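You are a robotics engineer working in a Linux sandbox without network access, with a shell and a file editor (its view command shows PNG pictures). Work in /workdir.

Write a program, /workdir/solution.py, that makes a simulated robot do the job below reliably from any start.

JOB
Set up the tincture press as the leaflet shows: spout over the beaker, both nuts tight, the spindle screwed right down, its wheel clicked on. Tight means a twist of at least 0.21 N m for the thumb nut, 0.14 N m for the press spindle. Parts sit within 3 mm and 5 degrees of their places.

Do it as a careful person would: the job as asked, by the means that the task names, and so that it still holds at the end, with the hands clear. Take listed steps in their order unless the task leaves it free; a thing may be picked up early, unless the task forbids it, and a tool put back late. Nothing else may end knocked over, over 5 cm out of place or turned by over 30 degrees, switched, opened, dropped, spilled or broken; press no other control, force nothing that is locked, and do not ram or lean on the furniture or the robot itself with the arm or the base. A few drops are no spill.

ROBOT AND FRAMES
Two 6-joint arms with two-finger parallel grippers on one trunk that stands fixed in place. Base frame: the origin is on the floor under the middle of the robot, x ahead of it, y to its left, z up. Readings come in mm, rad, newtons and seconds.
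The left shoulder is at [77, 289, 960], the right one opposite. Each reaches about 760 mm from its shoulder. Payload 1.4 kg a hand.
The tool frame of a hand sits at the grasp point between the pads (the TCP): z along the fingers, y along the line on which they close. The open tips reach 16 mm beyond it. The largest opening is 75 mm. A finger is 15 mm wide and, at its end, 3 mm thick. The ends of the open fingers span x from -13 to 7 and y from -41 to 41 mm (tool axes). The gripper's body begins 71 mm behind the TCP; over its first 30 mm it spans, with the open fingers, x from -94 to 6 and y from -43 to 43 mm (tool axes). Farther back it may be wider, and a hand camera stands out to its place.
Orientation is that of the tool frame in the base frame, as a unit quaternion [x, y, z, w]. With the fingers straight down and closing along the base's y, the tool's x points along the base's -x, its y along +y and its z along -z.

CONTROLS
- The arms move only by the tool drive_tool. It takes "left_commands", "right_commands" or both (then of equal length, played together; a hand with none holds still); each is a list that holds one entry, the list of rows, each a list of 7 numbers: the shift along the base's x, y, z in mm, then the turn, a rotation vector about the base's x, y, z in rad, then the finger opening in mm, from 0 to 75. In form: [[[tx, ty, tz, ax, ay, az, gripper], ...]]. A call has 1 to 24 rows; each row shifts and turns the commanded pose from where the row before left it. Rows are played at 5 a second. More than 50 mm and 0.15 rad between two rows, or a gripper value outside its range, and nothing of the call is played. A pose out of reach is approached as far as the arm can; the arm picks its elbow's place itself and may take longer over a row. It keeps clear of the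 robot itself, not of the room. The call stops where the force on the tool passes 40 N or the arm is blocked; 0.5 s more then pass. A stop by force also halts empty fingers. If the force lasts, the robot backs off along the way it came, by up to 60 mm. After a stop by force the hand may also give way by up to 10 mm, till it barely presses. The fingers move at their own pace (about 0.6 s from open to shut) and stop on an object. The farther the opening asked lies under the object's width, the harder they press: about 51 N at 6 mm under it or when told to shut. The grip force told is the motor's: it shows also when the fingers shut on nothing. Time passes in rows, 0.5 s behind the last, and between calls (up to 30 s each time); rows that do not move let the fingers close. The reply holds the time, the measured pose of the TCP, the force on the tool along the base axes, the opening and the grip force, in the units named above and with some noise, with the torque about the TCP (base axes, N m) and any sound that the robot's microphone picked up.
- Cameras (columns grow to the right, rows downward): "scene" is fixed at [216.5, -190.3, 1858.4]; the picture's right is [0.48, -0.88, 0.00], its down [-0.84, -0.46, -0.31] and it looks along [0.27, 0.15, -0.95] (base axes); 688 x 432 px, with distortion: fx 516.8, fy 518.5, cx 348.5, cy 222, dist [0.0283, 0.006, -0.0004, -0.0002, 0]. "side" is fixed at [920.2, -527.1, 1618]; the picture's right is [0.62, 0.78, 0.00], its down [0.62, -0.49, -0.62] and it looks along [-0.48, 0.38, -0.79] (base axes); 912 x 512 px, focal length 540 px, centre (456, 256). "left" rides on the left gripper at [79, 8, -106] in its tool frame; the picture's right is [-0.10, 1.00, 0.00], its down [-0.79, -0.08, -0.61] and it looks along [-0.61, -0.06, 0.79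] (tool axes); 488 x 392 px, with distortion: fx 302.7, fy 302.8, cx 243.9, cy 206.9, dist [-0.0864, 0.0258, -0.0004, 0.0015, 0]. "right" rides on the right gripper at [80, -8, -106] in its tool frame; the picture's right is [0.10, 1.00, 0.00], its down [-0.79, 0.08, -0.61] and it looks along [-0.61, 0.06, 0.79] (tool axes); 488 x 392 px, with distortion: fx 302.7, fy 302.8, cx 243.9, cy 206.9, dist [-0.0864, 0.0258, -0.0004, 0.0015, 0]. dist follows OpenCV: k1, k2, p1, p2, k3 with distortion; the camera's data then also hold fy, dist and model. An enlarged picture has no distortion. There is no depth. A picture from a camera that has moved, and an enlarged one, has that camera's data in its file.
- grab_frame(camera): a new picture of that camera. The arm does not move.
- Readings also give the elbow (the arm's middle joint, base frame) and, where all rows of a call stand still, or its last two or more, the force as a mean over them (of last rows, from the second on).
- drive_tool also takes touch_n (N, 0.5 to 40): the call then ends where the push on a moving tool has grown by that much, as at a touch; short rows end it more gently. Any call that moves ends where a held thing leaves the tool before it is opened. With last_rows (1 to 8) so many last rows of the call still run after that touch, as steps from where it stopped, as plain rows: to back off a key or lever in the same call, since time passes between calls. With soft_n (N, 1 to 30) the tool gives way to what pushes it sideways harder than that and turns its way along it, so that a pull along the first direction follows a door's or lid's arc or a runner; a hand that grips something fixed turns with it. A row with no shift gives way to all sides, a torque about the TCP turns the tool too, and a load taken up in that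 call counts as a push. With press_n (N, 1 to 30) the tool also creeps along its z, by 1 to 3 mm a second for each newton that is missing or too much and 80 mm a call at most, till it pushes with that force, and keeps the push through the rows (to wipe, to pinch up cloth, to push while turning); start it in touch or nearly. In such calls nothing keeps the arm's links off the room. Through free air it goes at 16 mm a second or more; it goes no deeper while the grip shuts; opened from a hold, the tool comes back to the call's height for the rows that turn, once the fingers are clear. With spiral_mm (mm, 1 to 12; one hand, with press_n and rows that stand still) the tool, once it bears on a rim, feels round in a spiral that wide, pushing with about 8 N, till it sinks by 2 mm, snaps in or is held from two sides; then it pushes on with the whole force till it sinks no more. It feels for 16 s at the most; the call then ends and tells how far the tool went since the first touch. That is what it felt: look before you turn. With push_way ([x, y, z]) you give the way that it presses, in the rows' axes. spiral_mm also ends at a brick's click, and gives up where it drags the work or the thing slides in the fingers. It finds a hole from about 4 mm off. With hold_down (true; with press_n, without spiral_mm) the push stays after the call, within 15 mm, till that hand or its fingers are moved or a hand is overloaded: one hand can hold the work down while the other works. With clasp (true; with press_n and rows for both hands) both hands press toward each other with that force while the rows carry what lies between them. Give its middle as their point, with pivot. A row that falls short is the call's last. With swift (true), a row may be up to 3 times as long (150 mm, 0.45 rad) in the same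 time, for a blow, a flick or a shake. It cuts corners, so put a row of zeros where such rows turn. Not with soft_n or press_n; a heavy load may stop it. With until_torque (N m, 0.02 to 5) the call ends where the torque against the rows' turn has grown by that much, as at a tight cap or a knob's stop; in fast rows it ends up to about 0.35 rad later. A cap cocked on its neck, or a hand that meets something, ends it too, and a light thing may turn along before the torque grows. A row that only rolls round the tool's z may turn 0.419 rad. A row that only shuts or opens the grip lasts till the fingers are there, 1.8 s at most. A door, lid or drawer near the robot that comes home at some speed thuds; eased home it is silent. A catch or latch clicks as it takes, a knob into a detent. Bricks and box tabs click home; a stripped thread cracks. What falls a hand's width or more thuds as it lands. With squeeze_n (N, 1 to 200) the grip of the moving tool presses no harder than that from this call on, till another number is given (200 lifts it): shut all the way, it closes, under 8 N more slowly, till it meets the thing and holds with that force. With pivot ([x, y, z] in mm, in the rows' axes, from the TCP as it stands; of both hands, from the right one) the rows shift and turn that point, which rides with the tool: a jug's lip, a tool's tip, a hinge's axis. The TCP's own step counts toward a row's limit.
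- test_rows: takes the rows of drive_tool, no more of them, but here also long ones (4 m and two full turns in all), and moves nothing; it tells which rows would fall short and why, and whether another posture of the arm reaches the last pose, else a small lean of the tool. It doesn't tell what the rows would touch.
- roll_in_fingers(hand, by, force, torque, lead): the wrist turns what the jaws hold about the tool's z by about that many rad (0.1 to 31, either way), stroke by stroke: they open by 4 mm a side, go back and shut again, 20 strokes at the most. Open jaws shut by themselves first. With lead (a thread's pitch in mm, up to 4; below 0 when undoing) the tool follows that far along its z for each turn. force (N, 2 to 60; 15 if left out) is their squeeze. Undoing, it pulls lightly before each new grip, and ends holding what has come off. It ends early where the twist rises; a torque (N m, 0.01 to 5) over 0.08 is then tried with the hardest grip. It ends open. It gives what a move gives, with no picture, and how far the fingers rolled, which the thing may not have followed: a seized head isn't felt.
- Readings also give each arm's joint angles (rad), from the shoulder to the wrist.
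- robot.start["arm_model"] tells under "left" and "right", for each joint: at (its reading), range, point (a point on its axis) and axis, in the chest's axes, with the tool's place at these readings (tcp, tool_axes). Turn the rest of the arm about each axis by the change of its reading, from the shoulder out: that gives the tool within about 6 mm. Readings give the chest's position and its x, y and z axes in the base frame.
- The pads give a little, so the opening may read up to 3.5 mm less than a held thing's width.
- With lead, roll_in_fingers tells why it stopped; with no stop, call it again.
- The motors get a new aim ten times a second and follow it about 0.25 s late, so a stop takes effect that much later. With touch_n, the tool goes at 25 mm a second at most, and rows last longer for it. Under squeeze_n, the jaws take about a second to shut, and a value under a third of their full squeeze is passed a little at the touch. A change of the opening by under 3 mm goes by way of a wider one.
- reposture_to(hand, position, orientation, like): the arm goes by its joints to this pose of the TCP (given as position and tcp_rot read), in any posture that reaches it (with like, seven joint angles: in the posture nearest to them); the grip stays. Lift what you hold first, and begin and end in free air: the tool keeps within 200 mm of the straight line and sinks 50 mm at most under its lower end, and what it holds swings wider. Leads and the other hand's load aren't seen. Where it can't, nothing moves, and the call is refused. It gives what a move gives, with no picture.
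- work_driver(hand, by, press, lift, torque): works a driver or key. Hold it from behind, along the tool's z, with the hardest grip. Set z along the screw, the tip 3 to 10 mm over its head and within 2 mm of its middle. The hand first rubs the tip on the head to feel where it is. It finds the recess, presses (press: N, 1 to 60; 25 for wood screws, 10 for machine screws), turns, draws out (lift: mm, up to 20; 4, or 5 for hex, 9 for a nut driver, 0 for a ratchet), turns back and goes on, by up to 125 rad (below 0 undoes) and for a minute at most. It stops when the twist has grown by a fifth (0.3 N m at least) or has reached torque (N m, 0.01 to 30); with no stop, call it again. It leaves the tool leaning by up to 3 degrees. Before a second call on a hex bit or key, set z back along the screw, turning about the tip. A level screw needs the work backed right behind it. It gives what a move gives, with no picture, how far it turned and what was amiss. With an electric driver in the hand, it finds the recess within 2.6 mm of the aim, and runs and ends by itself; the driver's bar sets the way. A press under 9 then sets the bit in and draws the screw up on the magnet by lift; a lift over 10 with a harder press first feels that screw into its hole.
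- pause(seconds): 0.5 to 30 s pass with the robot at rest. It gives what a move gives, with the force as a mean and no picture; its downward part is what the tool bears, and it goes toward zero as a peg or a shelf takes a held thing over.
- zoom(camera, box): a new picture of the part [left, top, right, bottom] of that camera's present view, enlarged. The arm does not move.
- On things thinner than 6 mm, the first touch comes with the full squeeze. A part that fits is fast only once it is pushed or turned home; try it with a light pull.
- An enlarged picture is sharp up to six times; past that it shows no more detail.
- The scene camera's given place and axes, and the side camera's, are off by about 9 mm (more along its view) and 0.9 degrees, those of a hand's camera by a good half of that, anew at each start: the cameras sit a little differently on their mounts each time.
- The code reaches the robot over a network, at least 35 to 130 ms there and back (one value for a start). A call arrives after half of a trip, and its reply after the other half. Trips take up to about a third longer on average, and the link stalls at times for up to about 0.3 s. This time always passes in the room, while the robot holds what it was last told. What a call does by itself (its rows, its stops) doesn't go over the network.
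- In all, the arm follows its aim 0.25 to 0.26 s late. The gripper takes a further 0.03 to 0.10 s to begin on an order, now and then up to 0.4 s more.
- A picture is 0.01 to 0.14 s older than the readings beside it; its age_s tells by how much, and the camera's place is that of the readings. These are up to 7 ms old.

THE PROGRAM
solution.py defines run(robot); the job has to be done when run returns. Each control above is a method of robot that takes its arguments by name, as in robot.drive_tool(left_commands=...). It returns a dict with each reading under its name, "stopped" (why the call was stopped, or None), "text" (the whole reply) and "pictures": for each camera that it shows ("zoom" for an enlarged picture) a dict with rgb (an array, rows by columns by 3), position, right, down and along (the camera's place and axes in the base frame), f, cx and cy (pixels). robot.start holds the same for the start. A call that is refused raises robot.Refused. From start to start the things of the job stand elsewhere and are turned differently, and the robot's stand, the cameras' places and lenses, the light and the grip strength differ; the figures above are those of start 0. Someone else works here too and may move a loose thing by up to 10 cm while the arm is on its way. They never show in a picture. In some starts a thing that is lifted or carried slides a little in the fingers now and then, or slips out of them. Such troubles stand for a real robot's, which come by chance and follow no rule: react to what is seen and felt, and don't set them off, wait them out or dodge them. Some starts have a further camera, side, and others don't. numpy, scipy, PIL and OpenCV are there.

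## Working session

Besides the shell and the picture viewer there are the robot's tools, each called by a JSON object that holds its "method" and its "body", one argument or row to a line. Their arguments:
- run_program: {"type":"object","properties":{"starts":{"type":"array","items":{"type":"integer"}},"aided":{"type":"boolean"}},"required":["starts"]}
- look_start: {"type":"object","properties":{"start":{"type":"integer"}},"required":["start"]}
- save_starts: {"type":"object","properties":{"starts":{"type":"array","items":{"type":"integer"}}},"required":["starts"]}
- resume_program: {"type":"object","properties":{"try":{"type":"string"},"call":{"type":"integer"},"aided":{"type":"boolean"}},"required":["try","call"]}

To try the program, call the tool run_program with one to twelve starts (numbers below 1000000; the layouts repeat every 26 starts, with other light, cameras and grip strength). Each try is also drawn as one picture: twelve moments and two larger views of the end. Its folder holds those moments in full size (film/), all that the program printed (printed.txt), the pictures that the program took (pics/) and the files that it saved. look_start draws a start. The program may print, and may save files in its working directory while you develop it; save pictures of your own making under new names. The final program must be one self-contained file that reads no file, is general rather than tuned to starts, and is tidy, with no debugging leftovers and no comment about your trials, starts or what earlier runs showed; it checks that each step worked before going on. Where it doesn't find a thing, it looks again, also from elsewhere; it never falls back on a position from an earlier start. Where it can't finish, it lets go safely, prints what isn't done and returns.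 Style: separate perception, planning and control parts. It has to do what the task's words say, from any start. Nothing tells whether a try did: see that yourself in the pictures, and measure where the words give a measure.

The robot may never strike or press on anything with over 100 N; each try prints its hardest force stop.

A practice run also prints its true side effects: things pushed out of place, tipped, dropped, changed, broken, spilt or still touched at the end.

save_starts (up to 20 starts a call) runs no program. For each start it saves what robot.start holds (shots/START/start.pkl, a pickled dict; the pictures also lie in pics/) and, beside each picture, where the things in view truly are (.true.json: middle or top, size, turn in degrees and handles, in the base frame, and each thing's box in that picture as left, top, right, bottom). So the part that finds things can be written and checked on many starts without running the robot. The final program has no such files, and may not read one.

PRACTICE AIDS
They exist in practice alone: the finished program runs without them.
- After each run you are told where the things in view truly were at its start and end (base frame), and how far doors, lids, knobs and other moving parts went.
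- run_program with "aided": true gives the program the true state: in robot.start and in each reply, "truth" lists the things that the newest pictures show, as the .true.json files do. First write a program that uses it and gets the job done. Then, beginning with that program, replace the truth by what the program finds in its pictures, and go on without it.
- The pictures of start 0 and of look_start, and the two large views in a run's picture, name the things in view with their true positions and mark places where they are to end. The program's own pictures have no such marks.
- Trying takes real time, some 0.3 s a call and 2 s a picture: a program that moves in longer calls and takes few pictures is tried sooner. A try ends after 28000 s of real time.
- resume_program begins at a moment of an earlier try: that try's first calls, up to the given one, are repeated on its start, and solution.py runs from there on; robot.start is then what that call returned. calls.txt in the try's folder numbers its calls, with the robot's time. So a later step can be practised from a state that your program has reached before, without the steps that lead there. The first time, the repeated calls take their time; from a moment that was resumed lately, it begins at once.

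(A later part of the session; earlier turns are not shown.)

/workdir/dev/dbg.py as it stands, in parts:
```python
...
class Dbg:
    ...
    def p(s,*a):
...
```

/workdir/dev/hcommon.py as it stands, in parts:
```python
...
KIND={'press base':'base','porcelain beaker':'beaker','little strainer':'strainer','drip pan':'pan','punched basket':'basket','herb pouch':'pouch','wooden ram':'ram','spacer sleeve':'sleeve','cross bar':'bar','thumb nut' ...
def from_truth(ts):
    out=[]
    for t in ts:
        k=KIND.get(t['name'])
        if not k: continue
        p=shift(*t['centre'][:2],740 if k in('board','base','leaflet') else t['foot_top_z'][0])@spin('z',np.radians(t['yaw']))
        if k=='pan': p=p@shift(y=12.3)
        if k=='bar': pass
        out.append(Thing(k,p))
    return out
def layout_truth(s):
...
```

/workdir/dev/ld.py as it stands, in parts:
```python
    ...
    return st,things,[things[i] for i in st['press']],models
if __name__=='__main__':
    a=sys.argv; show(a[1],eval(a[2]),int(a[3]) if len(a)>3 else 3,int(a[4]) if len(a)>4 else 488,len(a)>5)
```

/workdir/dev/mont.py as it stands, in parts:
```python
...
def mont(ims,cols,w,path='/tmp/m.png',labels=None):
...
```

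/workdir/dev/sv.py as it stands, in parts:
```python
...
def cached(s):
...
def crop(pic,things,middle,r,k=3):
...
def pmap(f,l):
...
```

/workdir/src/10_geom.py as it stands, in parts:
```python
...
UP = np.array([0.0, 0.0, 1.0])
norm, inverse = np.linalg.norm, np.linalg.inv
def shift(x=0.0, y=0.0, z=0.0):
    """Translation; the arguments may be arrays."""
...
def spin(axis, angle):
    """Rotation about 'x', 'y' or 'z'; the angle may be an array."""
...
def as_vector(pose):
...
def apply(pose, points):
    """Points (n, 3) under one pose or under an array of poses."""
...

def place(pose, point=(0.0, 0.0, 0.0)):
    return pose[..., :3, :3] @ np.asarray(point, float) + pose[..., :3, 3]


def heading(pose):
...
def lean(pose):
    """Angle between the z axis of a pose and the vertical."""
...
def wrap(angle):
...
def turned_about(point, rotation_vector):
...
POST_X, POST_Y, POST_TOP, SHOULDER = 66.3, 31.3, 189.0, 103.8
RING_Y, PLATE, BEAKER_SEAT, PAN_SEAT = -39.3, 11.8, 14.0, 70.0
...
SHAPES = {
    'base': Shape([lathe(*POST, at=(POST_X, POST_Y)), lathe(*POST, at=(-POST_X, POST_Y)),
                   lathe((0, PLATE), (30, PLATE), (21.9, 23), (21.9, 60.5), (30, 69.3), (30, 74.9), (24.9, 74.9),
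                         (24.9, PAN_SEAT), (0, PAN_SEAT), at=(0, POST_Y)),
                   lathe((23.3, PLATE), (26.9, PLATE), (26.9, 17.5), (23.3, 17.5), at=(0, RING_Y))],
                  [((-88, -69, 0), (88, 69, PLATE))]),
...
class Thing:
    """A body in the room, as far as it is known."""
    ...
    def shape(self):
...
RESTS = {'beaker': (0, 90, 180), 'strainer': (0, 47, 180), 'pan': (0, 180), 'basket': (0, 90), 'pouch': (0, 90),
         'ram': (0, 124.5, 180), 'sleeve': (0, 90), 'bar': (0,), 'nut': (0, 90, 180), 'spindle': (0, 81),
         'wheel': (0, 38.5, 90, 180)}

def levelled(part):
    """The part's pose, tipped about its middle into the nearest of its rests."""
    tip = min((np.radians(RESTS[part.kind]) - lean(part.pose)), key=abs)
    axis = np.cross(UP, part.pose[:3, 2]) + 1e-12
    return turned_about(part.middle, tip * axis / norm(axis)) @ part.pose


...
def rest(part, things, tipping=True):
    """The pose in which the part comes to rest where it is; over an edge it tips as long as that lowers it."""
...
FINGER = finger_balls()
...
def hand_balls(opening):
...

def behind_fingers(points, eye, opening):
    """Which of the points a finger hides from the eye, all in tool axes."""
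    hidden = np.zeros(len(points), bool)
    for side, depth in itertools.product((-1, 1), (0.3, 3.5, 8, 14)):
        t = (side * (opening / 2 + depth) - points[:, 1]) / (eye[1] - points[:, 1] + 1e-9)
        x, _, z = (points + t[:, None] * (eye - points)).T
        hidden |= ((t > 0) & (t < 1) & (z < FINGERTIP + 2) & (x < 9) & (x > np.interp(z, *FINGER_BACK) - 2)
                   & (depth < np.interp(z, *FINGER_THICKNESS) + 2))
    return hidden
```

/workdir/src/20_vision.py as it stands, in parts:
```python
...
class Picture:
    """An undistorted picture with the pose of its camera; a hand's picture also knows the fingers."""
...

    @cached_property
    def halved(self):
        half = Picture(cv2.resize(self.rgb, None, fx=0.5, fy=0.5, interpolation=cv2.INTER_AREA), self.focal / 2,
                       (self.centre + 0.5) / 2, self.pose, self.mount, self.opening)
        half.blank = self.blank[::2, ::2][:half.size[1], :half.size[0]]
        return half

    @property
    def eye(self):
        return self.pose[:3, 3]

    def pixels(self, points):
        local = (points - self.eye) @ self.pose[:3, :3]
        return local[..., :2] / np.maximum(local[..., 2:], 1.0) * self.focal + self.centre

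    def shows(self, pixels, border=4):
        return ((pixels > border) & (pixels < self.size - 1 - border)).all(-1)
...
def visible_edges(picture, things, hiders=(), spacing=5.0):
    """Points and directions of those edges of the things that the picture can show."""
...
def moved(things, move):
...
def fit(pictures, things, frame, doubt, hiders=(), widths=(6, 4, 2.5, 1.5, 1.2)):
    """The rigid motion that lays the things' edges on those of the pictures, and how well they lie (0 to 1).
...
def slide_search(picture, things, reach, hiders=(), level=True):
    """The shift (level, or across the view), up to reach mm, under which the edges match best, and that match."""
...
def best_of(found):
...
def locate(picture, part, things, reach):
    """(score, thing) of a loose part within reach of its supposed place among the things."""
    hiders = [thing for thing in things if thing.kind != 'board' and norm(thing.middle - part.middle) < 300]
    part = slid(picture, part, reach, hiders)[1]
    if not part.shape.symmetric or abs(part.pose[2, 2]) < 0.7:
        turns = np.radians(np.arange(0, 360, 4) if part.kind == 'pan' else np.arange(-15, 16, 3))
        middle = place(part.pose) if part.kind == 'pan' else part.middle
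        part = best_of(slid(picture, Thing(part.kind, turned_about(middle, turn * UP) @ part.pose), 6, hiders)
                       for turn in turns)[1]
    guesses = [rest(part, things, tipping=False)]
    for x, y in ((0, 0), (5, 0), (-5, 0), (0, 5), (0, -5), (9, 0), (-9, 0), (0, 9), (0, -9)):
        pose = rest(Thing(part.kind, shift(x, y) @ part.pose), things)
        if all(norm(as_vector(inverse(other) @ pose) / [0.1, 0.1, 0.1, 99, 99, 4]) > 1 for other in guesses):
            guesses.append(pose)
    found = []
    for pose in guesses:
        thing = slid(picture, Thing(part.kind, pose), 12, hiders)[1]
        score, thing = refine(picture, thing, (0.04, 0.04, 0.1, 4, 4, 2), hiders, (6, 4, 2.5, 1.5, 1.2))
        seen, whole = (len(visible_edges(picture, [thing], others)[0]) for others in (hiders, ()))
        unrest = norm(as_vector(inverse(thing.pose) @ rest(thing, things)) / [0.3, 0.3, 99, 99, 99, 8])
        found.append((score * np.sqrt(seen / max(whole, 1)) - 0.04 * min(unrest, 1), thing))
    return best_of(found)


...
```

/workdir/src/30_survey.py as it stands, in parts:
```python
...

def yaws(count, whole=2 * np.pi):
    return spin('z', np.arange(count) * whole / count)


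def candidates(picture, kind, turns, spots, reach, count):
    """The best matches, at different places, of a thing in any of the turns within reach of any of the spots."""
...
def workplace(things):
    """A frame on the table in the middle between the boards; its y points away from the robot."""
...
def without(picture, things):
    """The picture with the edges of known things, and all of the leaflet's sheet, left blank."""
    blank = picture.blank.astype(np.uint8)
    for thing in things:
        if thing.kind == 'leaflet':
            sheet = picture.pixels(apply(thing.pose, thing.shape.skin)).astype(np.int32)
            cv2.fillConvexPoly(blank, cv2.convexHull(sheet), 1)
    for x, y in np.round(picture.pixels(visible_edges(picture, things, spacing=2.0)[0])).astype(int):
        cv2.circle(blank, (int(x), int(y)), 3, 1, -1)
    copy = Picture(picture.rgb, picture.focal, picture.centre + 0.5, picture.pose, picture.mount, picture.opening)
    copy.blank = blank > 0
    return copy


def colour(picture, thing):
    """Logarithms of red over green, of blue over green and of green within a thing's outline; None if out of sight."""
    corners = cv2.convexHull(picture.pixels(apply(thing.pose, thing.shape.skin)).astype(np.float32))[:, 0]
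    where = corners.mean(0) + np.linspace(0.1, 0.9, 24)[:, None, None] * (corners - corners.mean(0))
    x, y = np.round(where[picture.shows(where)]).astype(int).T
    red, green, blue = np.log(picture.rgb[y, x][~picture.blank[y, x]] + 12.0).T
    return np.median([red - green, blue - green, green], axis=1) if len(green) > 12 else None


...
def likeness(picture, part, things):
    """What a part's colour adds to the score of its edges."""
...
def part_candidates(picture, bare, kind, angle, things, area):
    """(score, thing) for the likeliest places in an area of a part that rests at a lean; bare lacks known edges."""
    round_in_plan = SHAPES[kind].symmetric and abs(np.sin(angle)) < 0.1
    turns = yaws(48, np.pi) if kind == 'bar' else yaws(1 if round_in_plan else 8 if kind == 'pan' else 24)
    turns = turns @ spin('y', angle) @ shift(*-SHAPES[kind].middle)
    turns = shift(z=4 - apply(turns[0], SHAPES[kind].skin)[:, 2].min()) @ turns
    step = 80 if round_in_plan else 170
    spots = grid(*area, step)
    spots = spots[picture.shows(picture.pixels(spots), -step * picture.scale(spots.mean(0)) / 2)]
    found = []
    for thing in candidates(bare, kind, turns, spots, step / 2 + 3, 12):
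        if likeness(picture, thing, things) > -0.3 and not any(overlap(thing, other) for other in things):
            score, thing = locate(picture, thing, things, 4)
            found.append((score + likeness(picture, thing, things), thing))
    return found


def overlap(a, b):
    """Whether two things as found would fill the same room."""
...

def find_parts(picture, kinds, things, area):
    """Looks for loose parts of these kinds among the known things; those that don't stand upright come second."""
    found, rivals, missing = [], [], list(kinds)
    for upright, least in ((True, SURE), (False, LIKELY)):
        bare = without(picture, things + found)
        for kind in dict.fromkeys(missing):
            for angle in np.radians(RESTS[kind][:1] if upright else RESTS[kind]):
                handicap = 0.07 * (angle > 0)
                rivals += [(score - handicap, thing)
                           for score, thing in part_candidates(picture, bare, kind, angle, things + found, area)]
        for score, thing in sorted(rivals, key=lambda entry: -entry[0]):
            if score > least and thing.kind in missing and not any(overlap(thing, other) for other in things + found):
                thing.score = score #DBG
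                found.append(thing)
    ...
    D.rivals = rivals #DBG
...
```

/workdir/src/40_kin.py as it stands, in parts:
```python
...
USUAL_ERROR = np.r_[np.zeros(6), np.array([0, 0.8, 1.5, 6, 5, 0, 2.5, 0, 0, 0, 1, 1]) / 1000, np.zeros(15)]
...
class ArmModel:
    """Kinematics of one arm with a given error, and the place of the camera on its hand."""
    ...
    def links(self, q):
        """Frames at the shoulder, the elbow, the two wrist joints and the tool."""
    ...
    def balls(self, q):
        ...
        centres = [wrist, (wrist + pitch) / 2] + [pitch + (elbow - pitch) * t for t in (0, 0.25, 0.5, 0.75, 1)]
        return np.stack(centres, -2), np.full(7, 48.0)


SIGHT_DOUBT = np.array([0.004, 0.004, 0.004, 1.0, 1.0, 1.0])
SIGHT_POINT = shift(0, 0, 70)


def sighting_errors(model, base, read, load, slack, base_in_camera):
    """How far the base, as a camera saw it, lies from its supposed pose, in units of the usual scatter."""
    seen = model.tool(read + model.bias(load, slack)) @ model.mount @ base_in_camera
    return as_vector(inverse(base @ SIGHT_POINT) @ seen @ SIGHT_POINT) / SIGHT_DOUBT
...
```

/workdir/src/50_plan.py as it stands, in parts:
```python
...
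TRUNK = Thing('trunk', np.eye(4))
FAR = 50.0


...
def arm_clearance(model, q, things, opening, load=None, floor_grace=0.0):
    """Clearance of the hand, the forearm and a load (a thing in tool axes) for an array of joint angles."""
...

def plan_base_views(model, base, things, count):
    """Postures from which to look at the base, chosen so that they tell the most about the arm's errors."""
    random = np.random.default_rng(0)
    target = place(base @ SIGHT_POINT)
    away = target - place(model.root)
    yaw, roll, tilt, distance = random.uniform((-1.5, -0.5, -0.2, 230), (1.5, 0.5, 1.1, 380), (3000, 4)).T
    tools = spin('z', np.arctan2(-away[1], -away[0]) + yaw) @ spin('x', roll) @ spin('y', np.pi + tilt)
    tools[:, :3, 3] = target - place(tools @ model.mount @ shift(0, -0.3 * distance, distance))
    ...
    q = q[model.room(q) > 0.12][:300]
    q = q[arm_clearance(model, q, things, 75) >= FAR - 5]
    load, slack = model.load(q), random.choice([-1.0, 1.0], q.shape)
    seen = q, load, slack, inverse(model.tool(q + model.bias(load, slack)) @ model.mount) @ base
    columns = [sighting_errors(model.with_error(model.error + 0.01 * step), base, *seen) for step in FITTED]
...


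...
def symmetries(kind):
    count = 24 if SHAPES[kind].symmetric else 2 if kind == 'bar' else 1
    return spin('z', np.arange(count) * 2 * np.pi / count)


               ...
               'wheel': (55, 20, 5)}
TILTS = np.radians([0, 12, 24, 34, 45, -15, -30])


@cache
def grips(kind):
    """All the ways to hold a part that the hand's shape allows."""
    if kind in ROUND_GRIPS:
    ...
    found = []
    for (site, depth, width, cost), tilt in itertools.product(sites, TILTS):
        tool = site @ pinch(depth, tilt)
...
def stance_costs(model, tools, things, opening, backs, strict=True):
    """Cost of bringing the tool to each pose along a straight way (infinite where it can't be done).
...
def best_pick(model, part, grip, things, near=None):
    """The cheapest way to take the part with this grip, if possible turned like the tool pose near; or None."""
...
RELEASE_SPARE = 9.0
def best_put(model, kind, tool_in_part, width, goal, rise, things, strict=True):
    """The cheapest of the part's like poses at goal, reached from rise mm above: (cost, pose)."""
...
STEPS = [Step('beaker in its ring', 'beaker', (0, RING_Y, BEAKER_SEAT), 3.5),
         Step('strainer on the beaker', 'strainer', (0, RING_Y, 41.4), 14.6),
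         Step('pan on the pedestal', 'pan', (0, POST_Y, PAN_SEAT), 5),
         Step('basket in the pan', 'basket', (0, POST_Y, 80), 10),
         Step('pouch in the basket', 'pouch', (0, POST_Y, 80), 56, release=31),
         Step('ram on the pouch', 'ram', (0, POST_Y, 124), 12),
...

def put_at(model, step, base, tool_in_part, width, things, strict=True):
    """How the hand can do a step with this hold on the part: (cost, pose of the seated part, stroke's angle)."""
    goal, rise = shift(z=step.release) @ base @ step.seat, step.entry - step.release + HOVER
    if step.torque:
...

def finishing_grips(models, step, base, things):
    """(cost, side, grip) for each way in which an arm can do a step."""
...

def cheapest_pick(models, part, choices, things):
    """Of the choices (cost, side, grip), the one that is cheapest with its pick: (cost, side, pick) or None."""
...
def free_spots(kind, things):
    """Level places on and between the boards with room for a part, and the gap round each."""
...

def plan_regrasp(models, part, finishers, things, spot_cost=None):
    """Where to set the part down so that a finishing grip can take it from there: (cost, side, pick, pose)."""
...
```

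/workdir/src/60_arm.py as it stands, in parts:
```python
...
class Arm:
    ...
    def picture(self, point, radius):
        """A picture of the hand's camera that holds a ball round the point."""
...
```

```bash
cd /workdir; cat > /tmp/t.py <<'E'
exec(open('/workdir/dev/sv.py').read())
ims=[]
for s,kind in ((8,'sleeve'),(9,'nut'),(10,'nut')):
    pic,base,truth,_=cached(s); off=place(base.pose)-[t for t in truth if t['name']=='press base'][0]['centre']; off[2]=0
    for t in truth:
        if KIND.get(t['name'])==kind: print(s,t['centre'],t['tilt']); ims.append(crop(pic,[],np.array(t['centre'])+off,55,3))
mont(ims,3,400)
E
python3 /tmp/t.py
```

```text
8 [274.0, -152.0, 777.0] 0
8 [488.0, -403.0, 769.0] 0
9 [339.0, -235.0, 751.0] 30
9 [309.0, -366.0, 756.0] 0
10 [418.0, 126.0, 756.0] 0
10 [438.0, 53.0, 754.0] 90
```

View /tmp/m.png

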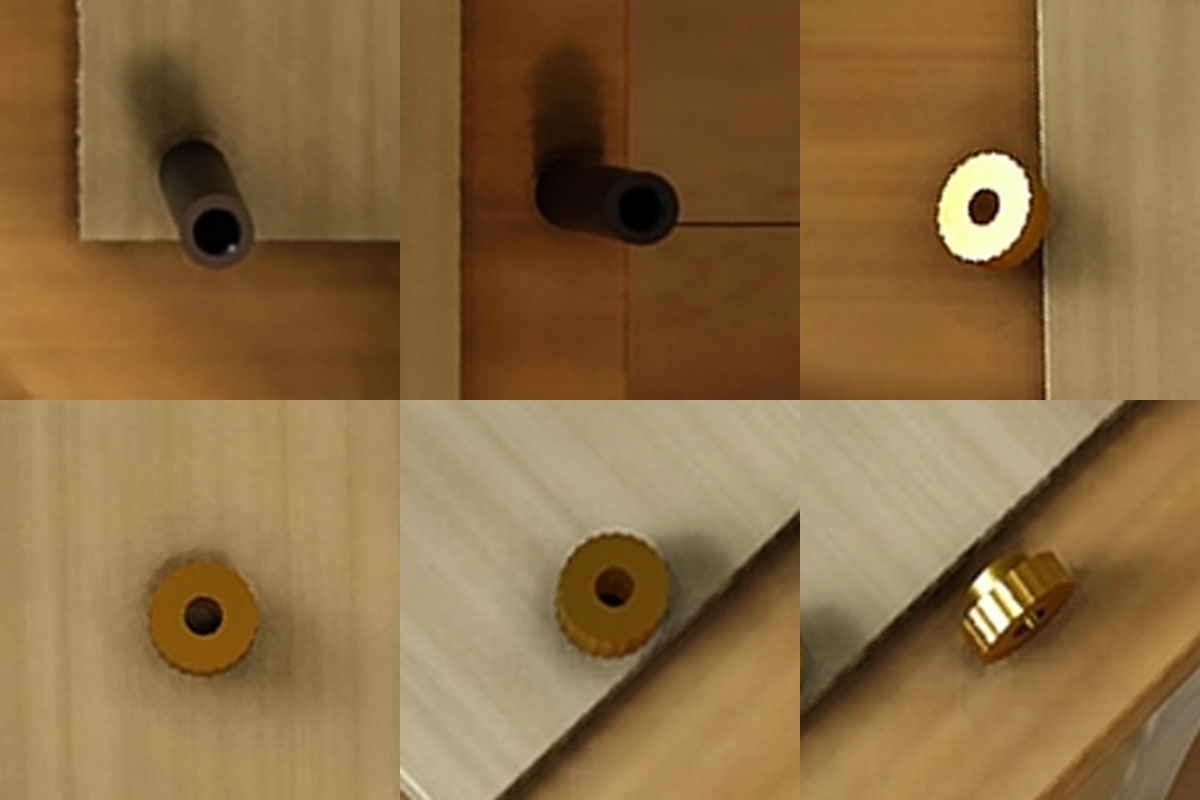

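```bash
cd /workdir; cp -r src /tmp/src_ctx4; python3 - <<'E'
import re
def sub(path, old, new, count=1):
    s=open(path).read(); assert old in s, (path, old); open(path,'w').write(s.replace(old,new,count))

# ---------- geometry
sub('src/10_geom.py','''def levelled(part):
    """The part's pose, tipped about its middle into the nearest of its rests."""
    tip = min((np.radians(RESTS[part.kind]) - lean(part.pose)), key=abs)
    axis = np.cross(UP, part.pose[:3, 2]) + 1e-12
    return turned_about(part.middle, tip * axis / norm(axis)) @ part.pose
''','''REVERSIBLE = 'basket', 'pouch', 'sleeve'


def levelled(part):
    """The part's pose, tipped about its middle into the nearest of its rests."""
    tip = min((np.radians(RESTS[part.kind]) - lean(part.pose)), key=abs)
    axis = np.cross(UP, part.pose[:3, 2]) + 1e-12
    pose = turned_about(part.middle, tip * axis / norm(axis)) @ part.pose
    if part.shape.symmetric and abs(pose[2, 2]) < 0.9:
        pose = pose @ spin('z', np.arctan2(-pose[2, 1], -pose[2, 0]))
    return pose


def upright(part):
    return lean(levelled(part)) < 0.01


def reversed_part(part):
    """The part turned end for end."""
    return Thing(part.kind, part.pose @ shift(z=part.shape.height) @ spin('y', np.pi))


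def resting_poses(kind, angle, turns):
    """Poses, one for each turn about the vertical, of a part that leans by angle on the plane z = 0."""
    poses = turns @ spin('y', angle) @ shift(*-SHAPES[kind].middle)
    return shift(z=-apply(poses[0], SHAPES[kind].skin)[:, 2].min()) @ poses


def yaws(count, whole=2 * np.pi):
    return spin('z', np.arange(count) * whole / count)
''')
sub('src/10_geom.py','''def behind_fingers(''','''def ball_corners(centres, radii):
    """Points whose hull holds the balls."""
    ways = np.array([way for way in itertools.product((-1, 0, 1), repeat=3) if any(way)])
    ways = 1.1 * ways / norm(ways, axis=1, keepdims=True)
    return (np.array(centres)[:, None] + np.reshape(radii, (-1, 1, 1)) * ways).reshape(-1, 3)


def behind_fingers(''')
sub('src/10_geom.py','''def place(pose, point''','''def box_corners(low, high):
    return np.array(list(itertools.product(*zip(low, high))), float)


def place(pose, point''')

# ---------- vision
sub('src/20_vision.py','''    @property
    def eye(self):''','''    def move_camera(self, move):
        self.pose = self.halved.pose = move @ self.pose

    def blank_out(self, points):
        """Leaves the hull of the points out of account."""
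        if ((points - self.eye) @ self.pose[:3, 2]).min() > 20:
            hull = cv2.convexHull(self.pixels(points).clip(-1e4, 1e4).astype(np.int32))
            self.blank = cv2.fillConvexPoly(self.blank.astype(np.uint8), hull, 1) > 0

    def sees(self, thing):
        """Whether nearly all of the thing lies in the picture and outside its blanks."""
        pixels = self.pixels(apply(thing.pose, thing.shape.skin))
        x, y = pixels[self.shows(pixels)].astype(int).T
        return (~self.blank[y, x]).sum() > 0.85 * len(pixels)

    @property
    def eye(self):''')
sub('src/20_vision.py','''        turns = np.radians(np.arange(0, 360, 4) if part.kind == 'pan' else np.arange(-15, 16, 3))''',
'''        turns = np.radians(np.arange(-15, 16, 3) if part.kind == 'bar' else np.arange(0, 360, 4))''')

# ---------- survey
sub('src/30_survey.py','''def yaws(count, whole=2 * np.pi):
    return spin('z', np.arange(count) * whole / count)


''','')
sub('src/30_survey.py','''    blank = picture.blank.astype(np.uint8)
    for thing in things:
        if thing.kind == 'leaflet':
            sheet = picture.pixels(apply(thing.pose, thing.shape.skin)).astype(np.int32)
            cv2.fillConvexPoly(blank, cv2.convexHull(sheet), 1)
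    for x, y in np.round(picture.pixels(visible_edges(picture, things, spacing=2.0)[0])).astype(int):
        cv2.circle(blank, (int(x), int(y)), 3, 1, -1)
    copy = Picture(picture.rgb, picture.focal, picture.centre + 0.5, picture.pose, picture.mount, picture.opening)
    copy.blank = blank > 0
    return copy
''','''    blank = picture.blank.astype(np.uint8)
    for x, y in np.round(picture.pixels(visible_edges(picture, things, spacing=2.0)[0])).astype(int):
        cv2.circle(blank, (int(x), int(y)), 3, 1, -1)
    copy = Picture(picture.rgb, picture.focal, picture.centre + 0.5, picture.pose)
    copy.blank = blank > 0
    for thing in things:
        if thing.kind == 'leaflet':
            copy.blank_out(apply(thing.pose, thing.shape.skin))
    return copy
''')
sub('src/30_survey.py','''    """Logarithms of red over green, of blue over green and of green within a thing's outline; None if out of sight."""''',
'''    """Logarithms of red over green, of blue over green and of green within a thing's outline, glare left out."""''')
sub('src/30_survey.py','''    red, green, blue = np.log(picture.rgb[y, x][~picture.blank[y, x]] + 12.0).T
    return np.median([red - green, blue - green, green], axis=1) if len(green) > 12 else None''',
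'''    pixels = picture.rgb[y, x][~picture.blank[y, x]]
    red, green, blue = np.log(pixels[pixels[:, 1] < 240] + 12.0).T
    return np.median([red - green, blue - green, green], axis=1) if len(green) > max(12, len(pixels) / 2) else None''')
sub('src/30_survey.py','''    turns = turns @ spin('y', angle) @ shift(*-SHAPES[kind].middle)
    turns = shift(z=4 - apply(turns[0], SHAPES[kind].skin)[:, 2].min()) @ turns
''','''    turns = shift(z=4) @ resting_poses(kind, angle, turns)
''')
sub('src/30_survey.py','''    found = []
    for thing in candidates(bare, kind, turns, spots, step / 2 + 3, 12):
        if likeness(picture, thing, things) > -0.3 and not any(overlap(thing, other) for other in things):
''','''    found = []
    for thing in candidates(bare, kind, turns, spots, step / 2 + 3, 12):
        if likeness(picture, thing, things) > -0.3 and not any(overlap(thing, other) for other in things):
''')
sub('src/30_survey.py','''def find_parts(picture, kinds, things, area):
    """Looks for loose parts of these kinds among the known things; those that don't stand upright come second."""''',
'''def find_parts(picture, kinds, things, area, plausible):
    """Looks for loose parts of these kinds among the known things; those that don't stand upright come second."""''')
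sub('src/30_survey.py','''                rivals += [(score - handicap, thing)
                           for score, thing in part_candidates(picture, bare, kind, angle, things + found, area)]''',
'''                rivals += [(score - handicap, thing)
                           for score, thing in part_candidates(picture, bare, kind, angle, things + found, area)
                           if plausible(thing)]''')
open('src/30_survey.py','a').write('''

def refind(picture, group, reach, turn):
    """The level motion, up to reach mm and about turn rad, that a rigid group of things has made, and its score."""
    middle = group[0].middle
    guesses = []
    for angle in np.arange(-turn, turn + 0.01, 0.1):
        move = turned_about(middle, angle * UP)
        slide, score = slide_search(picture.halved, moved(group, move), reach)
        guesses.append((score, slide @ move))
    move = best_of(guesses)[1]
    more, score = fit([picture], moved(group, move), shift(*place(move, middle)), (0.001, 0.001, 0.1, 8, 8, 0.5),
                      widths=(8, 6, 4, 2.5, 1.5, 1.2))
    return more @ move, score


def align_camera(picture, things):
    """The motion of a picture's camera under which it sees the known things where they are."""
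    move = slide_search(picture.halved, things, 35)[0]
    more = fit([picture], moved(things, move), picture.pose, [0.015] * 3 + [9] * 3, widths=(10, 8, 6, 4, 2.5, 1.5))[0]
    return inverse(more @ move)


''')

# ---------- kinematics
sub('src/40_kin.py','''        return np.stack(centres, -2), np.full(7, 48.0)
''','''        return np.stack(centres, -2), np.full(7, 48.0)

    def hulls(self, q, opening):
        """Sets of points whose hulls cover the arm and its hand."""
        shoulder, elbow, pitch, wrist, tool = self.links(q)
        joints = [place(self.root, (0, 0, -100))] + [place(frame) for frame in (shoulder, elbow, pitch, wrist)]
        balls = np.split(hand_balls(opening), [len(FINGER), 2 * len(FINGER)])
        return ([ball_corners(pair, (55, 55)) for pair in zip(joints, joints[1:])]
                + [ball_corners(apply(tool, group[:, :3]), group[:, 3] + 2) for group in balls])
''')

# ---------- planning
sub('src/50_plan.py','''FAR = 50.0
''','''TRUNK_HULLS = [box_corners(*TRUNK.shape.boxes[0]), box_corners((-95, -35, 850), (-25, 35, 1520)),
               box_corners((-70, -75, 1440), (40, 75, 1520))]
FAR = 50.0
''')
sub('src/50_plan.py','''def plan_base_views(model, base, things, count):
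    """Postures from which to look at the base, chosen so that they tell the most about the arm's errors."""
    random = np.random.default_rng(0)
    target = place(base @ SIGHT_POINT)
    away = target - place(model.root)
    yaw, roll, tilt, distance = random.uniform((-1.5, -0.5, -0.2, 230), (1.5, 0.5, 1.1, 380), (3000, 4)).T
''','''def view_postures(model, target, things):
    """Free postures in which the hand's camera has a point in view, over the fingers."""
    away = target - place(model.root)
    yaw, roll, tilt, distance = np.random.default_rng(0).uniform((-1.5, -0.5, -0.2, 230), (1.5, 0.5, 1.1, 380),
                                                                 (3000, 4)).T
''')
sub('src/50_plan.py','''    q = q[arm_clearance(model, q, things, 75) >= FAR - 5]
    load, slack = model.load(q), random.choice([-1.0, 1.0], q.shape)
''','''    return q[arm_clearance(model, q, things, 75) >= FAR - 5] if len(q) else q


def plan_view(models, target, things):
    """(side, posture) for the steepest look at a point on the table from not too near; or None."""
    views = [(side, q) for side, model in models.items() for q in view_postures(model, target, things)]

    def steepness(view):
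        line = place(models[view[0]].tool(view[1]) @ models[view[0]].mount) - target
        return line[2] / norm(line) + norm(line) / 2000

    return max(views, key=steepness, default=None)


def plan_base_views(model, base, things, count):
    """Postures from which to look at the base, chosen so that they tell the most about the arm's errors."""
    q = view_postures(model, place(base @ SIGHT_POINT), things)
    if not len(q):
        return []
    load, slack = model.load(q), np.random.default_rng(0).choice([-1.0, 1.0], q.shape)
''')
sub('src/50_plan.py','''    count = 24 if SHAPES[kind].symmetric else 2 if kind == 'bar' else 1
    return spin('z', np.arange(count) * 2 * np.pi / count)
''','''    return yaws(24 if SHAPES[kind].symmetric else 2 if kind == 'bar' else 1)
''')
sub('src/50_plan.py','''TILTS = np.radians([0, 12, 24, 34, 45, -15, -30])


@cache
def grips(kind):
    """All the ways to hold a part that the hand's shape allows."""''','''TILTS = 0, 12, 24, 34, 45, -15, -30
FAR_TILTS = TILTS + (-45, -58)
ALL_TILTS = FAR_TILTS + (55, 65, -70) + tuple(sign * tilt for tilt in range(80, 181, 14) for sign in (1, -1))


@cache
def grips(kind, tilts=TILTS):
    """The ways to hold a part that the hand's shape allows, with the hand at these tilts (degrees) to it."""''')
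sub('src/50_plan.py','''    for (site, depth, width, cost), tilt in itertools.product(sites, TILTS):''','''    for (site, depth, width, cost), tilt in itertools.product(sites, np.radians(tilts)):''')
s=open('src/50_plan.py').read()
i=s.index('def finishing_grips'); j=s.index('def cheapest_pick')
s=s[:i]+'''def finishing_grips(models, step, seat, things):
    """(cost, side, grip) for each way in which an arm can do a step."""
    found = []
    for (side, model), grip in itertools.product(models.items(), grips(step.kind)):
        cost = put_at(model, step, seat, grip.tools[0], grip.width, things)[0]
        if cost < np.inf:
            found.append((cost + grip.cost, side, grip))
    return cheapest_first(found)


def cheapest_first(entries):
    return sorted(entries, key=lambda entry: entry[0])


'''+s[j:]
s=s.replace('''def put_at(model, step, base, tool_in_part, width, things, strict=True):''','''def put_at(model, step, seat, tool_in_part, width, things, strict=True):''')
s=s.replace('''goal, rise = shift(z=step.release) @ base @ step.seat, step.entry''','''goal, rise = shift(z=step.release) @ seat, step.entry''')
i=s.index('def plan_regrasp')
s=s[:i]+'''def possible_picks(models, part, tilts, things):
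    """(cost, side, pick) for each way in which an arm can take the part where it is."""
    picks = [(side, best_pick(model, part, grip, things))
             for side, model in models.items() for grip in grips(part.kind, tilts)]
    return cheapest_first((pick.cost + tilt_cost(part.pose @ pick.tool), side, pick) for side, pick in picks if pick)


def tilt_cost(tool):
    return 3 * (np.pi - lean(tool)) ** 2


def handy_spots(models, sides, part, things, spot_cost=None):
    """(cost, spot) for places to set a part down within easy reach of these arms: the best first, well apart."""
    spots, gaps = free_spots(part.kind, things)
    costs = 100 / gaps + norm(spots - part.middle, axis=1) / 400 + (spot_cost(spots) if spot_cost else 0)
    for side in sides:
        costs += (np.maximum(abs(norm((spots - place(models[side].root))[:, :2], axis=1) - 370) - 60, 0) / 50) ** 2
    while costs.min(initial=np.inf) < np.inf:
        k = costs.argmin()
        yield costs[k], spots[k]
        costs[norm(spots - spots[k], axis=1) < 50] = np.inf


def plan_regrasp(models, part, finishers, things, spot_cost=None):
    """Where to set the part down so that a finishing grip can take it from there: (cost, side, pick, pose) or None."""
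    picks, best = possible_picks(models, part, FAR_TILTS, things), None
    if not picks or not finishers:
        return None
    turns = yaws(1 if part.shape.symmetric else 8, 2 * np.pi / len(symmetries(part.kind)))
    spots = handy_spots(models, (picks[0][1], finishers[0][1]), part, things, spot_cost)
    for attempt, (spot_price, spot) in zip(range(10), spots):
        if best and attempt > 1:
            break
        for pose in shift(*spot) @ turns:
            second = cheapest_pick(models, Thing(part.kind, pose), finishers, things)
            for cost, side, pick in picks if second else ():
                cost += second[0] + spot_price
                if best and cost >= best[0]:
                    break
                cost += best_put(models[side], part.kind, pick.tool, pick.grip.width, pose, 20, things)[0]
                if cost < (best[0] if best else np.inf):
                    best = cost, side, pick, pose
    return best


def turned_puts(models, part, picks, angle, things):
    """(cost, side, pick, pose) for ways to set a picked part down so that it leans by angle."""
    found = []
    poses = resting_poses(part.kind, angle, yaws(24))
    poses = np.concatenate([poses, poses @ spin('z', np.pi)])
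    for side, model in models.items():
        for _, (spot_price, spot) in zip(range(3), handy_spots(models, [side], part, things)):
            for cost, _, pick in (entry for entry in picks if entry[1] == side):
                tools = shift(*spot) @ poses @ pick.grip.tools[0]
                costs = stance_costs(model, tools, things, min(pick.grip.width + RELEASE_SPARE, 75), 20 * UP)
                costs += cost + spot_price + tilt_cost(tools)
                found += [(costs[k], side, pick, shift(*spot) @ poses[k]) for k in np.flatnonzero(costs < np.inf)]
    return cheapest_first(found)


def plan_righting(models, part, things, shifting=True):
    """A pick and a put after which a fallen part is more upright, or lies so that it can be made so; or None.

    A squat part may be let go still leaning a little: it falls flat by itself.
    """
    picks = possible_picks(models, part, ALL_TILTS, things)
    present = lean(levelled(part))
    leeways = (0, 10, 20) if part.shape.height < 1.5 * part.shape.spread else (0,)
    for target, leeway in itertools.product(np.radians(RESTS[part.kind]), np.radians(leeways)):
        if target < present - 0.1:
            for way in turned_puts(models, part, picks, target + leeway, things)[:1]:
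                return way
    tried = []
    for way in turned_puts(models, part, picks, present, things) if shifting else ():
        if len(tried) < 14 and all(norm(as_vector(inverse(pose) @ way[3]) / ([0.6] * 3 + [90] * 3)) > 1 for pose in tried):
            tried.append(way[3])
            if plan_righting(models, Thing(part.kind, way[3]), things, shifting=False):
                return way
    return None


# ======================================================================================
# Planning: a better place for the base
# ======================================================================================

# Points of the base, and how far from a shoulder they may be for the hand to work there at ease.
WORK_POINTS = np.array([(POST_X, POST_Y, 0), (-POST_X, POST_Y, 0), (0, POST_Y, 0), (0, RING_Y, 0)])
EASY_REACH = np.array([435, 435, 405, 480])
PLATE_OUTLINE = np.array([(x, y, 6) for x in np.linspace(-88, 88, 9) for y in np.linspace(-69, 69, 7)
                          if abs(x) == 88 or abs(y) == 69])
TRAILING_LENGTH, NEAREST_TO_EDGE = 250.0, -185.0
POST_GRIP_HEIGHT, POST_OPENING = 82.0, 45.0


def awkwardness(models, base):
    """How far outside easy reach the work on a base with this pose lies."""
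    points = apply(base, WORK_POINTS)
    radii = np.array([norm((points - place(model.root))[..., :2], axis=-1) for model in models.values()])
    return (((np.maximum(radii - EASY_REACH, 0) + np.maximum(270 - radii, 0)) / 30) ** 2).min(0).sum(-1)


def trail(base, post, way, count=8):
    """The base's poses while one of its posts is pulled along a straight way: it swings in behind that post."""
    poses = [base]
    for _ in range(count):
        point = place(poses[-1], post)
        lead = (point - place(poses[-1])) * [1, 1, 0]
        turn = np.cross(lead / norm(lead), way / count) / TRAILING_LENGTH
        poses.append(shift(*way / count) @ turned_about(point, turn) @ poses[-1])
    return np.array(poses)


def plate_gaps(poses, thing):
    """The gap between a thing and the base's plate in each of the poses."""
    if thing.shape.radius > 150:
        points = apply(inverse(thing.pose) @ poses, PLATE_OUTLINE).reshape(-1, 3)
        return thing.shape.distance(points).reshape(len(poses), -1).min(1)
    beyond = abs(apply(inverse(poses) @ thing.pose, thing.shape.skin[::4])[..., :2]) - [88, 69]
    return norm(np.maximum(beyond, 0), axis=-1).min(1)


class Pull:
    """A way to drag the base by a post: the tool's pose there, its way back, the shift, and the parts in the way."""

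    def __init__(self, side, tool, way, poses, blockers):
        self.side, self.tool, self.way, self.poses, self.blockers = side, tool, way, poses, blockers
        self.back = -55 * tool[:3, 2] + 10 * UP


def post_holds(models, base, post, way, things):
    """(cost, side, tool) of the best hold on a post for a pull, or None."""
    tools = np.concatenate([shift(*place(base.pose, post) + POST_GRIP_HEIGHT * UP) @ yaws(24)
                            @ spin('y', np.pi + tilt) @ shift(2, 0, -6) for tilt in np.radians((50, 62, -50, -62))])
    holds = []
    for side, model in models.items():
        costs = stance_costs(model, tools, things + [base], POST_OPENING, 10 * UP - 55 * tools[:, :3, 2])
        usable = np.flatnonzero(costs < np.inf)
        for share in (0.5, 1.0) if len(usable) else ():
            costs[usable] += stance_costs(model, shift(*way * share) @ tools[usable], things, POST_OPENING,
                                          (25 * way / norm(way)) if share == 1 else -way / 2)
        holds.append((costs.min(), side, tools[costs.argmin()]))
    best = cheapest_first(holds)[0]
    return best if best[0] < np.inf else None


def plan_pull(models, base, things, parts):
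    """The best pull that makes the base less awkward, or None; the parts may be cleared away for it."""
    fixed = [thing for thing in things if thing not in parts and thing is not base]
    to_workplace, present, pulls = inverse(workplace(things)), awkwardness(models, base.pose), []
    for post, length, turn in itertools.product(WORK_POINTS[:2], range(40, 221, 20), yaws(24)):
        way = length * turn[:3, 0]
        poses = trail(base.pose, post, way)
        cost = awkwardness(models, poses[-1])
        poses = np.concatenate([poses, [shift(*way / 2) @ base.pose, shift(*way) @ base.pose]])
        if cost > 0.7 * present or apply(to_workplace @ poses, PLATE_OUTLINE)[..., 1].min() < NEAREST_TO_EDGE:
            continue
        gaps = np.array([plate_gaps(poses, thing) for thing in fixed if thing.kind in ('board', 'leaflet')])
        if (gaps.min(1) > np.minimum(14, gaps[:, 0] - 2)).all():
            blockers = [part for part in parts if (gap := plate_gaps(poses, part)).min() < min(20, gap[0] - 2)]
            pulls.append((cost + length / 100 + 1.5 * len(blockers), post, way, poses, blockers))
    best = None
    for attempt, (cost, post, way, poses, blockers) in enumerate(cheapest_first(pulls)):
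        if attempt > 60 or (best and cost > best[0] - 1):
            break
        hold = post_holds(models, base, post, way, [thing for thing in things if thing not in (base, *blockers)])
        if hold and (best is None or cost + hold[0] / 4 < best[0]):
            best = cost + hold[0] / 4, Pull(hold[1], hold[2], way, poses, blockers)
    return best and best[1]


'''
open('src/50_plan.py','w').write(s)
E
cat > dev/dry.py <<'E'
exec(open('/workdir/dev/sv.py').read())
def layout(s):
    T=layout_truth(s); th=from_truth(T); tl=[t for t in T if KIND.get(t['name'])]
    parts=[x for x in th if x.kind in RESTS]
    for x,t in zip(th,tl):
        if x.kind=='leaflet': x.pose=x.pose@spin('z',np.pi*(x.pose[:3,1]@place(x.pose)<0))
        if x.kind=='board': x.pose=x.pose@spin('z',np.pi*(x.pose[:3,1]@place(x.pose)<0))
    for x,t in zip(th,tl):
        if x.kind in RESTS and t['tilt']>60: x.pose=shift(*t['centre'][:2],t['foot_top_z'][0])@resting_poses(x.kind,np.pi/2,spin('z',np.radians([LY])))[0]
        elif x.kind in RESTS and t['tilt']>3: x.pose=rest(x,[y for y in th if y.kind=='board'])
    return th,parts
LY=40
def one(s):
    t0=time.time(); th,parts=layout(s); base=[x for x in th if x.kind=='base'][0]; txt=f'{s}: n={len(parts)} '
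    models={k:ArmModel(k,USUAL_ERROR) for k in ('left','right')}
    obst=lambda *o:[x for x in th if x not in o]+[TRUNK]
    def put(part,way): part.pose=way[3]; part.pose=rest(part,th)
    txt+='awk %.1f '%awkwardness(models,base.pose)
    for _ in range(2):
      if awkwardness(models,base.pose)>2.5:
        pull=plan_pull(models,base,obst(),parts)
        if not pull: txt+='NOPULL '; break
        txt+='pull %s %s tilt%d blk %s '%(pull.side,pull.way[:2].round(),np.degrees(np.pi-lean(pull.tool)),[b.kind for b in pull.blockers])
        for b in pull.blockers:
            fin=cheapest_first((g.cost,k,g) for k in models for g in grips(b.kind))
            ghosts=lambda spots:np.where(np.min([norm(np.maximum(abs(apply(inverse(p),spots)[:,:2])-[88,69],0),axis=1) for p in pull.poses],0)<b.shape.spread+45,np.inf,0)
            way=plan_regrasp(models,b,fin,obst(b),ghosts)
            if way: put(b,way)
            else: txt+='NOCLEAR '
        base.pose=pull.poses[8]; txt+='-> %.1f (%ds) '%(awkwardness(models,base.pose),time.time()-t0)
    for st in STEPS:
        c=[p for p in parts if p.kind==st.kind]
        if not c: txt+='|?'+st.kind; th.append(Thing(st.kind,base.pose@st.seat)); continue
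        part=c[0]; parts.remove(part); seat=base.pose@st.seat; txt+='|'+st.kind[:4]
        for _ in range(4):
            fin=finishing_grips(models,st,seat,obst(part))
            if not fin: txt+=' NOFIN'; break
            if not upright(part):
                way=plan_righting(models,part,obst(part)); txt+=' right'
                if not way: txt+=' NONE'; break
                txt+='%d'%np.degrees(lean(way[3])); put(part,way); continue
            d=cheapest_pick(models,part,fin,obst(part))
            if d:
                txt+=' %s%d c%d'%(d[1][0],np.degrees(np.arctan2(-d[2].grip.tools[0,0,2],-d[2].grip.tools[0,2,2])).round(),d[0])
                if st.torque: txt+=' s%d'%np.degrees(put_at(models[d[1]],st,seat,d[2].grip.tools[0],d[2].grip.width,obst(part))[2])
                break
            way=plan_regrasp(models,part,fin,obst(part)); txt+=' re'
            if not way: txt+=' NONE'; break
            put(part,way)
        part.pose=seat
    print(txt,'%ds'%(time.time()-t0),flush=True)
if __name__=='__main__': pmap(one,range(16) if len(sys.argv)<2 else eval(sys.argv[1]))
E
export OMP_NUM_THREADS=1 OPENBLAS_NUM_THREADS=1; time python3 dev/dry.py
```

```text
1: n=13 awk 0.0 |beak l12 c3|stra l0 c6|pan l0 c4|bask l0 c2|pouc l45 c15|ram l0 c4|slee r-15 c5|slee r-30 c5|bar r-15 c7|nut r-15 c11 s180|nut r-30 c15 s127|spin r-30 c10 s135|whee r24 c5 4s
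0: n=13 awk 76.2 pull left [-174.   47.] tilt62 blk ['basket', 'pouch'] -> 3.1 (2s) pull left [-35. -20.] tilt62 blk [] -> 1.5 (2s) |beak l12 c4|stra l0 c7|pan l0 c9|bask l0 c2|pouc r12 c8|ram l0 c5|slee r-15 c5|slee l-15 c5|bar re NONE|nut r-15 c11 s180|nut l-30 c16 s165|spin r-30 c11 s127|whee r-30 c5 7s
2: n=13 awk 23.2 pull right [-87. -50.] tilt62 blk ['sleeve'] -> 0.3 (3s) |beak l-30 c4|stra r0 c7|pan re r0 c5|bask l-30 c6|pouc re r0 c8|ram r0 c4|slee r-15 c5|slee r-30 c5|bar r-15 c11|nut r-15 c11 s180|nut r-15 c11 s172|spin re r-30 c10 s149|whee r-15 c4 8s
3: n=13 awk 6.1 pull left [-20.  35.] tilt62 blk [] -> 0.7 (2s) |beak l-15 c4|stra l12 c7|pan re l0 c6|bask l0 c2|pouc l0 c7|ram l-30 c7|slee l12 c5|slee re r-15 c5|bar r-30 c10|nut l-15 c11 s180|nut r-15 c11 s172|spin r-30 c12 s112|whee r-30 c6 7s
4: n=13 awk 6.2 NOPULL |beak l-30 c4|stra r-30 c8|pan re NONE|bask l-30 c4|pouc re r12 c9|ram l-30 c6|slee re r-30 c5|slee re l-30 c5|bar re NONE|nut r-30 c13 s149|nut r-30 c14 s142|spin r-30 c11 s127|whee r24 c6 6s
5: n=13 awk 79.1 pull right [-71. -71.] tilt62 blk ['bar'] -> 17.5 (2s) NOPULL |beak r0 c3|stra r0 c6|pan re NONE|bask re r-15 c3|pouc re r24 c9|ram re r12 c5|slee r-15 c5|slee re r-30 c8|bar r-30 c10|nut r-15 c11 s180|nut NOFIN|spin r-30 c12 s119|whee r-30 c5 9s
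6: n=13 awk 0.9 |beak l-15 c3|stra l12 c7|pan re l0 c6|bask l0 c2|pouc l0 c7|ram l0 c4|slee l-15 c5|slee l-30 c5|bar re l-30 c9|nut l-15 c11 s180|nut l-30 c13 s149|spin re l-30 c10 s149|whee re l-15 c4 6s
7: n=13 awk 61.2 pull right [-200.    0.] tilt62 blk ['strainer'] -> 0.5 (2s) |beak l-30 c6|stra r-30 c8|pan re r0 c9|bask l-30 c4|pouc l34 c11|ram r0 c5|slee r-15 c5|slee r-15 c5|bar r-15 c8|nut r-15 c12 s157|nut r-15 c11 s180|spin re r-15 c10 s127|whee r-15 c4 7s
8: n=13 awk 6.9 pull right [-42.  42.] tilt62 blk [] -> 0.2 (4s) |beak l0 c2|stra l0 c6|pan re l0 c4|bask l0 c2|pouc l0 c6|ram l0 c5|slee l-15 c5|slee r-30 c5|bar re NONE|nut l-30 c13 s157|nut l-30 c12 s180|spin r-30 c16 s82|whee r-30 c5 11s
9: n=13 awk 14.9 pull left [-52. -30.] tilt62 blk ['beaker'] -> 1.6 (4s) |beak r0 c2|stra r-30 c8|pan l0 c6|bask l-30 c5|pouc l24 c8|ram r0 c4|slee r24 c7|slee r12 c4|bar r-15 c7|nut r-30 c14 s142|nut r0 c9 s180|spin r-30 c10 s149|whee r-15 c4 7s
10: n=13 awk 0.0 |beak l12 c2|stra l0 c7|pan l0 c6|bask l0 c2|pouc l0 c6|ram l0 c4|slee re l12 c4|slee re l-15 c5|bar l-30 c7|nut l0 c8 s180|nut right10 l-15 c11 s180|spin re l0 c7 s180|whee l-30 c4 6s
11: n=13 awk 21.5 pull left [-87. -50.] tilt62 blk ['strainer'] -> 0.5 (2s) |beak l12 c3|stra r0 c6|pan re l0 c6|bask l45 c6|pouc l34 c10|ram l-30 c6|slee r-15 c5|slee r24 c5|bar re NONE|nut r0 c9 s180|nut r-15 c13 s142|spin r-30 c10 s142|whee r-15 c4 7s
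12: n=13 awk 0.9 |beak l24 c4|stra r0 c6|pan l0 c14|bask l0 c2|pouc l0 c7|ram l0 c4|slee l-30 c5|slee r-30 c5|bar re NONE|nut re l-15 c14 s127|nut r-30 c15 s119|spin re l-15 c9 s157|whee r-30 c6 6s
14: n=13 awk 0.9 |beak l12 c3|stra l0 c7|pan re NONE|bask l0 c2|pouc l0 c7|ram l0 c4|slee r-15 c5|slee r-30 c7|bar r-15 c9|nut r0 c9 s180|nut l-30 c14 s149|spin r-30 c10 s142|whee r-15 c5 5s
13: n=13 awk 32.7 pull left [-135.   36.] tilt62 blk ['ram'] -> 0.0 (3s) |beak l0 c3|stra l0 c6|pan l0 c12|bask l0 c2|pouc l0 c6|ram l0 c4|slee r-15 c5|slee right NONE|bar r12 c7|nut l0 c9 s180|nut l-30 c13 s165|spin r-30 c10 s135|whee r24 c5 9s
15: n=13 awk 3.1 pull right [ 0. 60.] tilt62 blk [] -> 0.7 (1s) |beak l-15 c3|stra l-30 c8|pan l0 c6|bask l0 c3|pouc l0 c8|ram l0 c4|slee r-30 c5|slee r-30 c5|bar re NONE|nut l-30 c13 s149|nut r-15 c14 s180|spin r-30 c11 s127|whee r24 c5 6s
real	1m2.960s
user	1m53.401s
sys	0m0.303s
```

```bash
cd /workdir; cat > /tmp/t.py <<'E'
__name__='x'
exec(open('/workdir/dev/dry.py').read())
models={k:ArmModel(k,USUAL_ERROR) for k in ('left','right')}
for kind,L in (('bar',range(16)),('pan',(4,5,14)),('sleeve',(13,))):
  for s in L:
    th,parts=layout(s); part=[p for p in parts if p.kind==kind][-1]
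    ob=[x for x in th if x is not part]+[TRUNK]
    if kind=='bar': ob=[x for x in ob if x.kind not in('beaker','strainer','pan','basket','pouch','ram','sleeve')]
    picks=possible_picks(models,part,FAR_TILTS if kind!='sleeve' else ALL_TILTS,ob)
    rr=[(k[0],int(norm((part.middle-place(m.root))[:2])),int(np.degrees(wrap(2*(heading(part.pose)-np.arctan2(*(part.middle-place(m.root))[1::-1])))/2))) for k,m in models.items()]
    print(s,kind,part.middle.round(),'lean %d'%np.degrees(lean(part.pose)),rr,'spots',len(free_spots(kind,ob)[0]),[(k[0],int(np.degrees(np.arctan2(-p.grip.tools[0,0,2],-p.grip.tools[0,2,2]))),int(c)) for c,k,p in picks][:8])
E
python3 /tmp/t.py
```

```text
0 bar [ 517. -487.  750.] lean 0 [('l', 910, 60), ('r', 493, 23)] spots 36 []
1 bar [ 468. -112.  750.] lean 0 [('l', 579, 43), ('r', 449, -26)] spots 32 [('r', 0, 3), ('r', -15, 4), ('r', -29, 5), ('r', -45, 7), ('l', -29, 7), ('l', -45, 7)]
2 bar [ 519. -474.  758.] lean 0 [('l', 899, -13), ('r', 490, -52)] spots 26 [('r', -15, 4), ('r', -29, 5), ('r', 0, 6)]
3 bar [ 396. -287.  758.] lean 0 [('l', 676, -32), ('r', 336, 84)] spots 55 [('r', 0, 3), ('r', 11, 4), ('r', 24, 4), ('r', -15, 4), ('r', 33, 5), ('r', -29, 6), ('r', -45, 8), ('r', 44, 17)]
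4 bar [ 637. -194.  757.] lean 4 [('l', 759, -17), ('r', 586, -68)] spots 37 []
5 bar [ 519. -312.  758.] lean 0 [('l', 765, -43), ('r', 459, 84)] spots 55 [('r', 0, 3), ('r', 11, 4), ('r', -15, 4), ('r', 24, 4), ('r', -29, 6), ('r', 33, 7), ('r', -45, 8)]
6 bar [ 435. -275.  758.] lean 0 [('l', 686, -64), ('r', 375, 55)] spots 55 [('r', 0, 3), ('r', 11, 3), ('r', 24, 4), ('r', -15, 4), ('r', -29, 5), ('r', 33, 6), ('r', -45, 7), ('r', 44, 18)]
7 bar [ 523. -468.  758.] lean 0 [('l', 896, -10), ('r', 492, -49)] spots 36 [('r', -15, 4), ('r', -29, 5), ('r', -45, 7)]
8 bar [ 440. -245.  758.] lean 0 [('l', 664, -34), ('r', 383, 81)] spots 32 [('r', 0, 3), ('r', 11, 4), ('r', 24, 4), ('r', -15, 4), ('r', 33, 5), ('r', -29, 6), ('r', -45, 8)]
9 bar [ 453. -356.  758.] lean 0 [('l', 764, -11), ('r', 396, -62)] spots 42 [('r', 0, 3), ('r', 11, 4), ('r', 24, 4), ('r', -15, 4), ('r', -29, 6), ('r', 33, 6), ('r', -45, 7)]
10 bar [574. 145. 758.] lean 0 [('l', 536, -66), ('r', 679, 56)] spots 29 [('l', 11, 3), ('l', 24, 3), ('l', -29, 3), ('l', 33, 4), ('l', -45, 5), ('l', 0, 6), ('l', 44, 18)]
11 bar [ 629. -409.  750.] lean 0 [('l', 909, -43), ('r', 579, -84)] spots 32 []
12 bar [ 717. -359.  750.] lean 0 [('l', 930, -42), ('r', 659, -82)] spots 36 []
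13 bar [428. -85. 750.] lean 0 [('l', 532, 39), ('r', 426, -37)] spots 32 [('r', 0, 3), ('r', 11, 3), ('r', -15, 4), ('l', -15, 5), ('r', -29, 5), ('l', -29, 5), ('r', -45, 7), ('l', -45, 7)]
14 bar [ 437. -116.  755.] lean 15 [('l', 561, 49), ('r', 419, -24)] spots 34 [('r', 0, 4), ('r', -15, 6), ('l', -15, 6), ('l', -29, 8), ('r', -29, 8), ('r', -45, 10), ('l', -45, 10)]
15 bar [574.  77. 750.] lean 0 [('l', 560, -74), ('r', 637, 45)] spots 56 []
4 pan [632. 379. 760.] lean 0 [('l', 577, 0), ('r', 887, -42)] spots 0 [('l', 3, 5), ('l', 3, 5)]
5 pan [704. 400. 752.] lean 0 [('l', 651, -3), ('r', 951, -42)] spots 21 []
14 pan [718. 384. 752.] lean 0 [('l', 663, -15), ('r', 949, -54)] spots 9 []
13 sleeve [ 569. -116.  746.] lean 90 [('l', 657, 79), ('r', 541, 20)] spots 514 []
```

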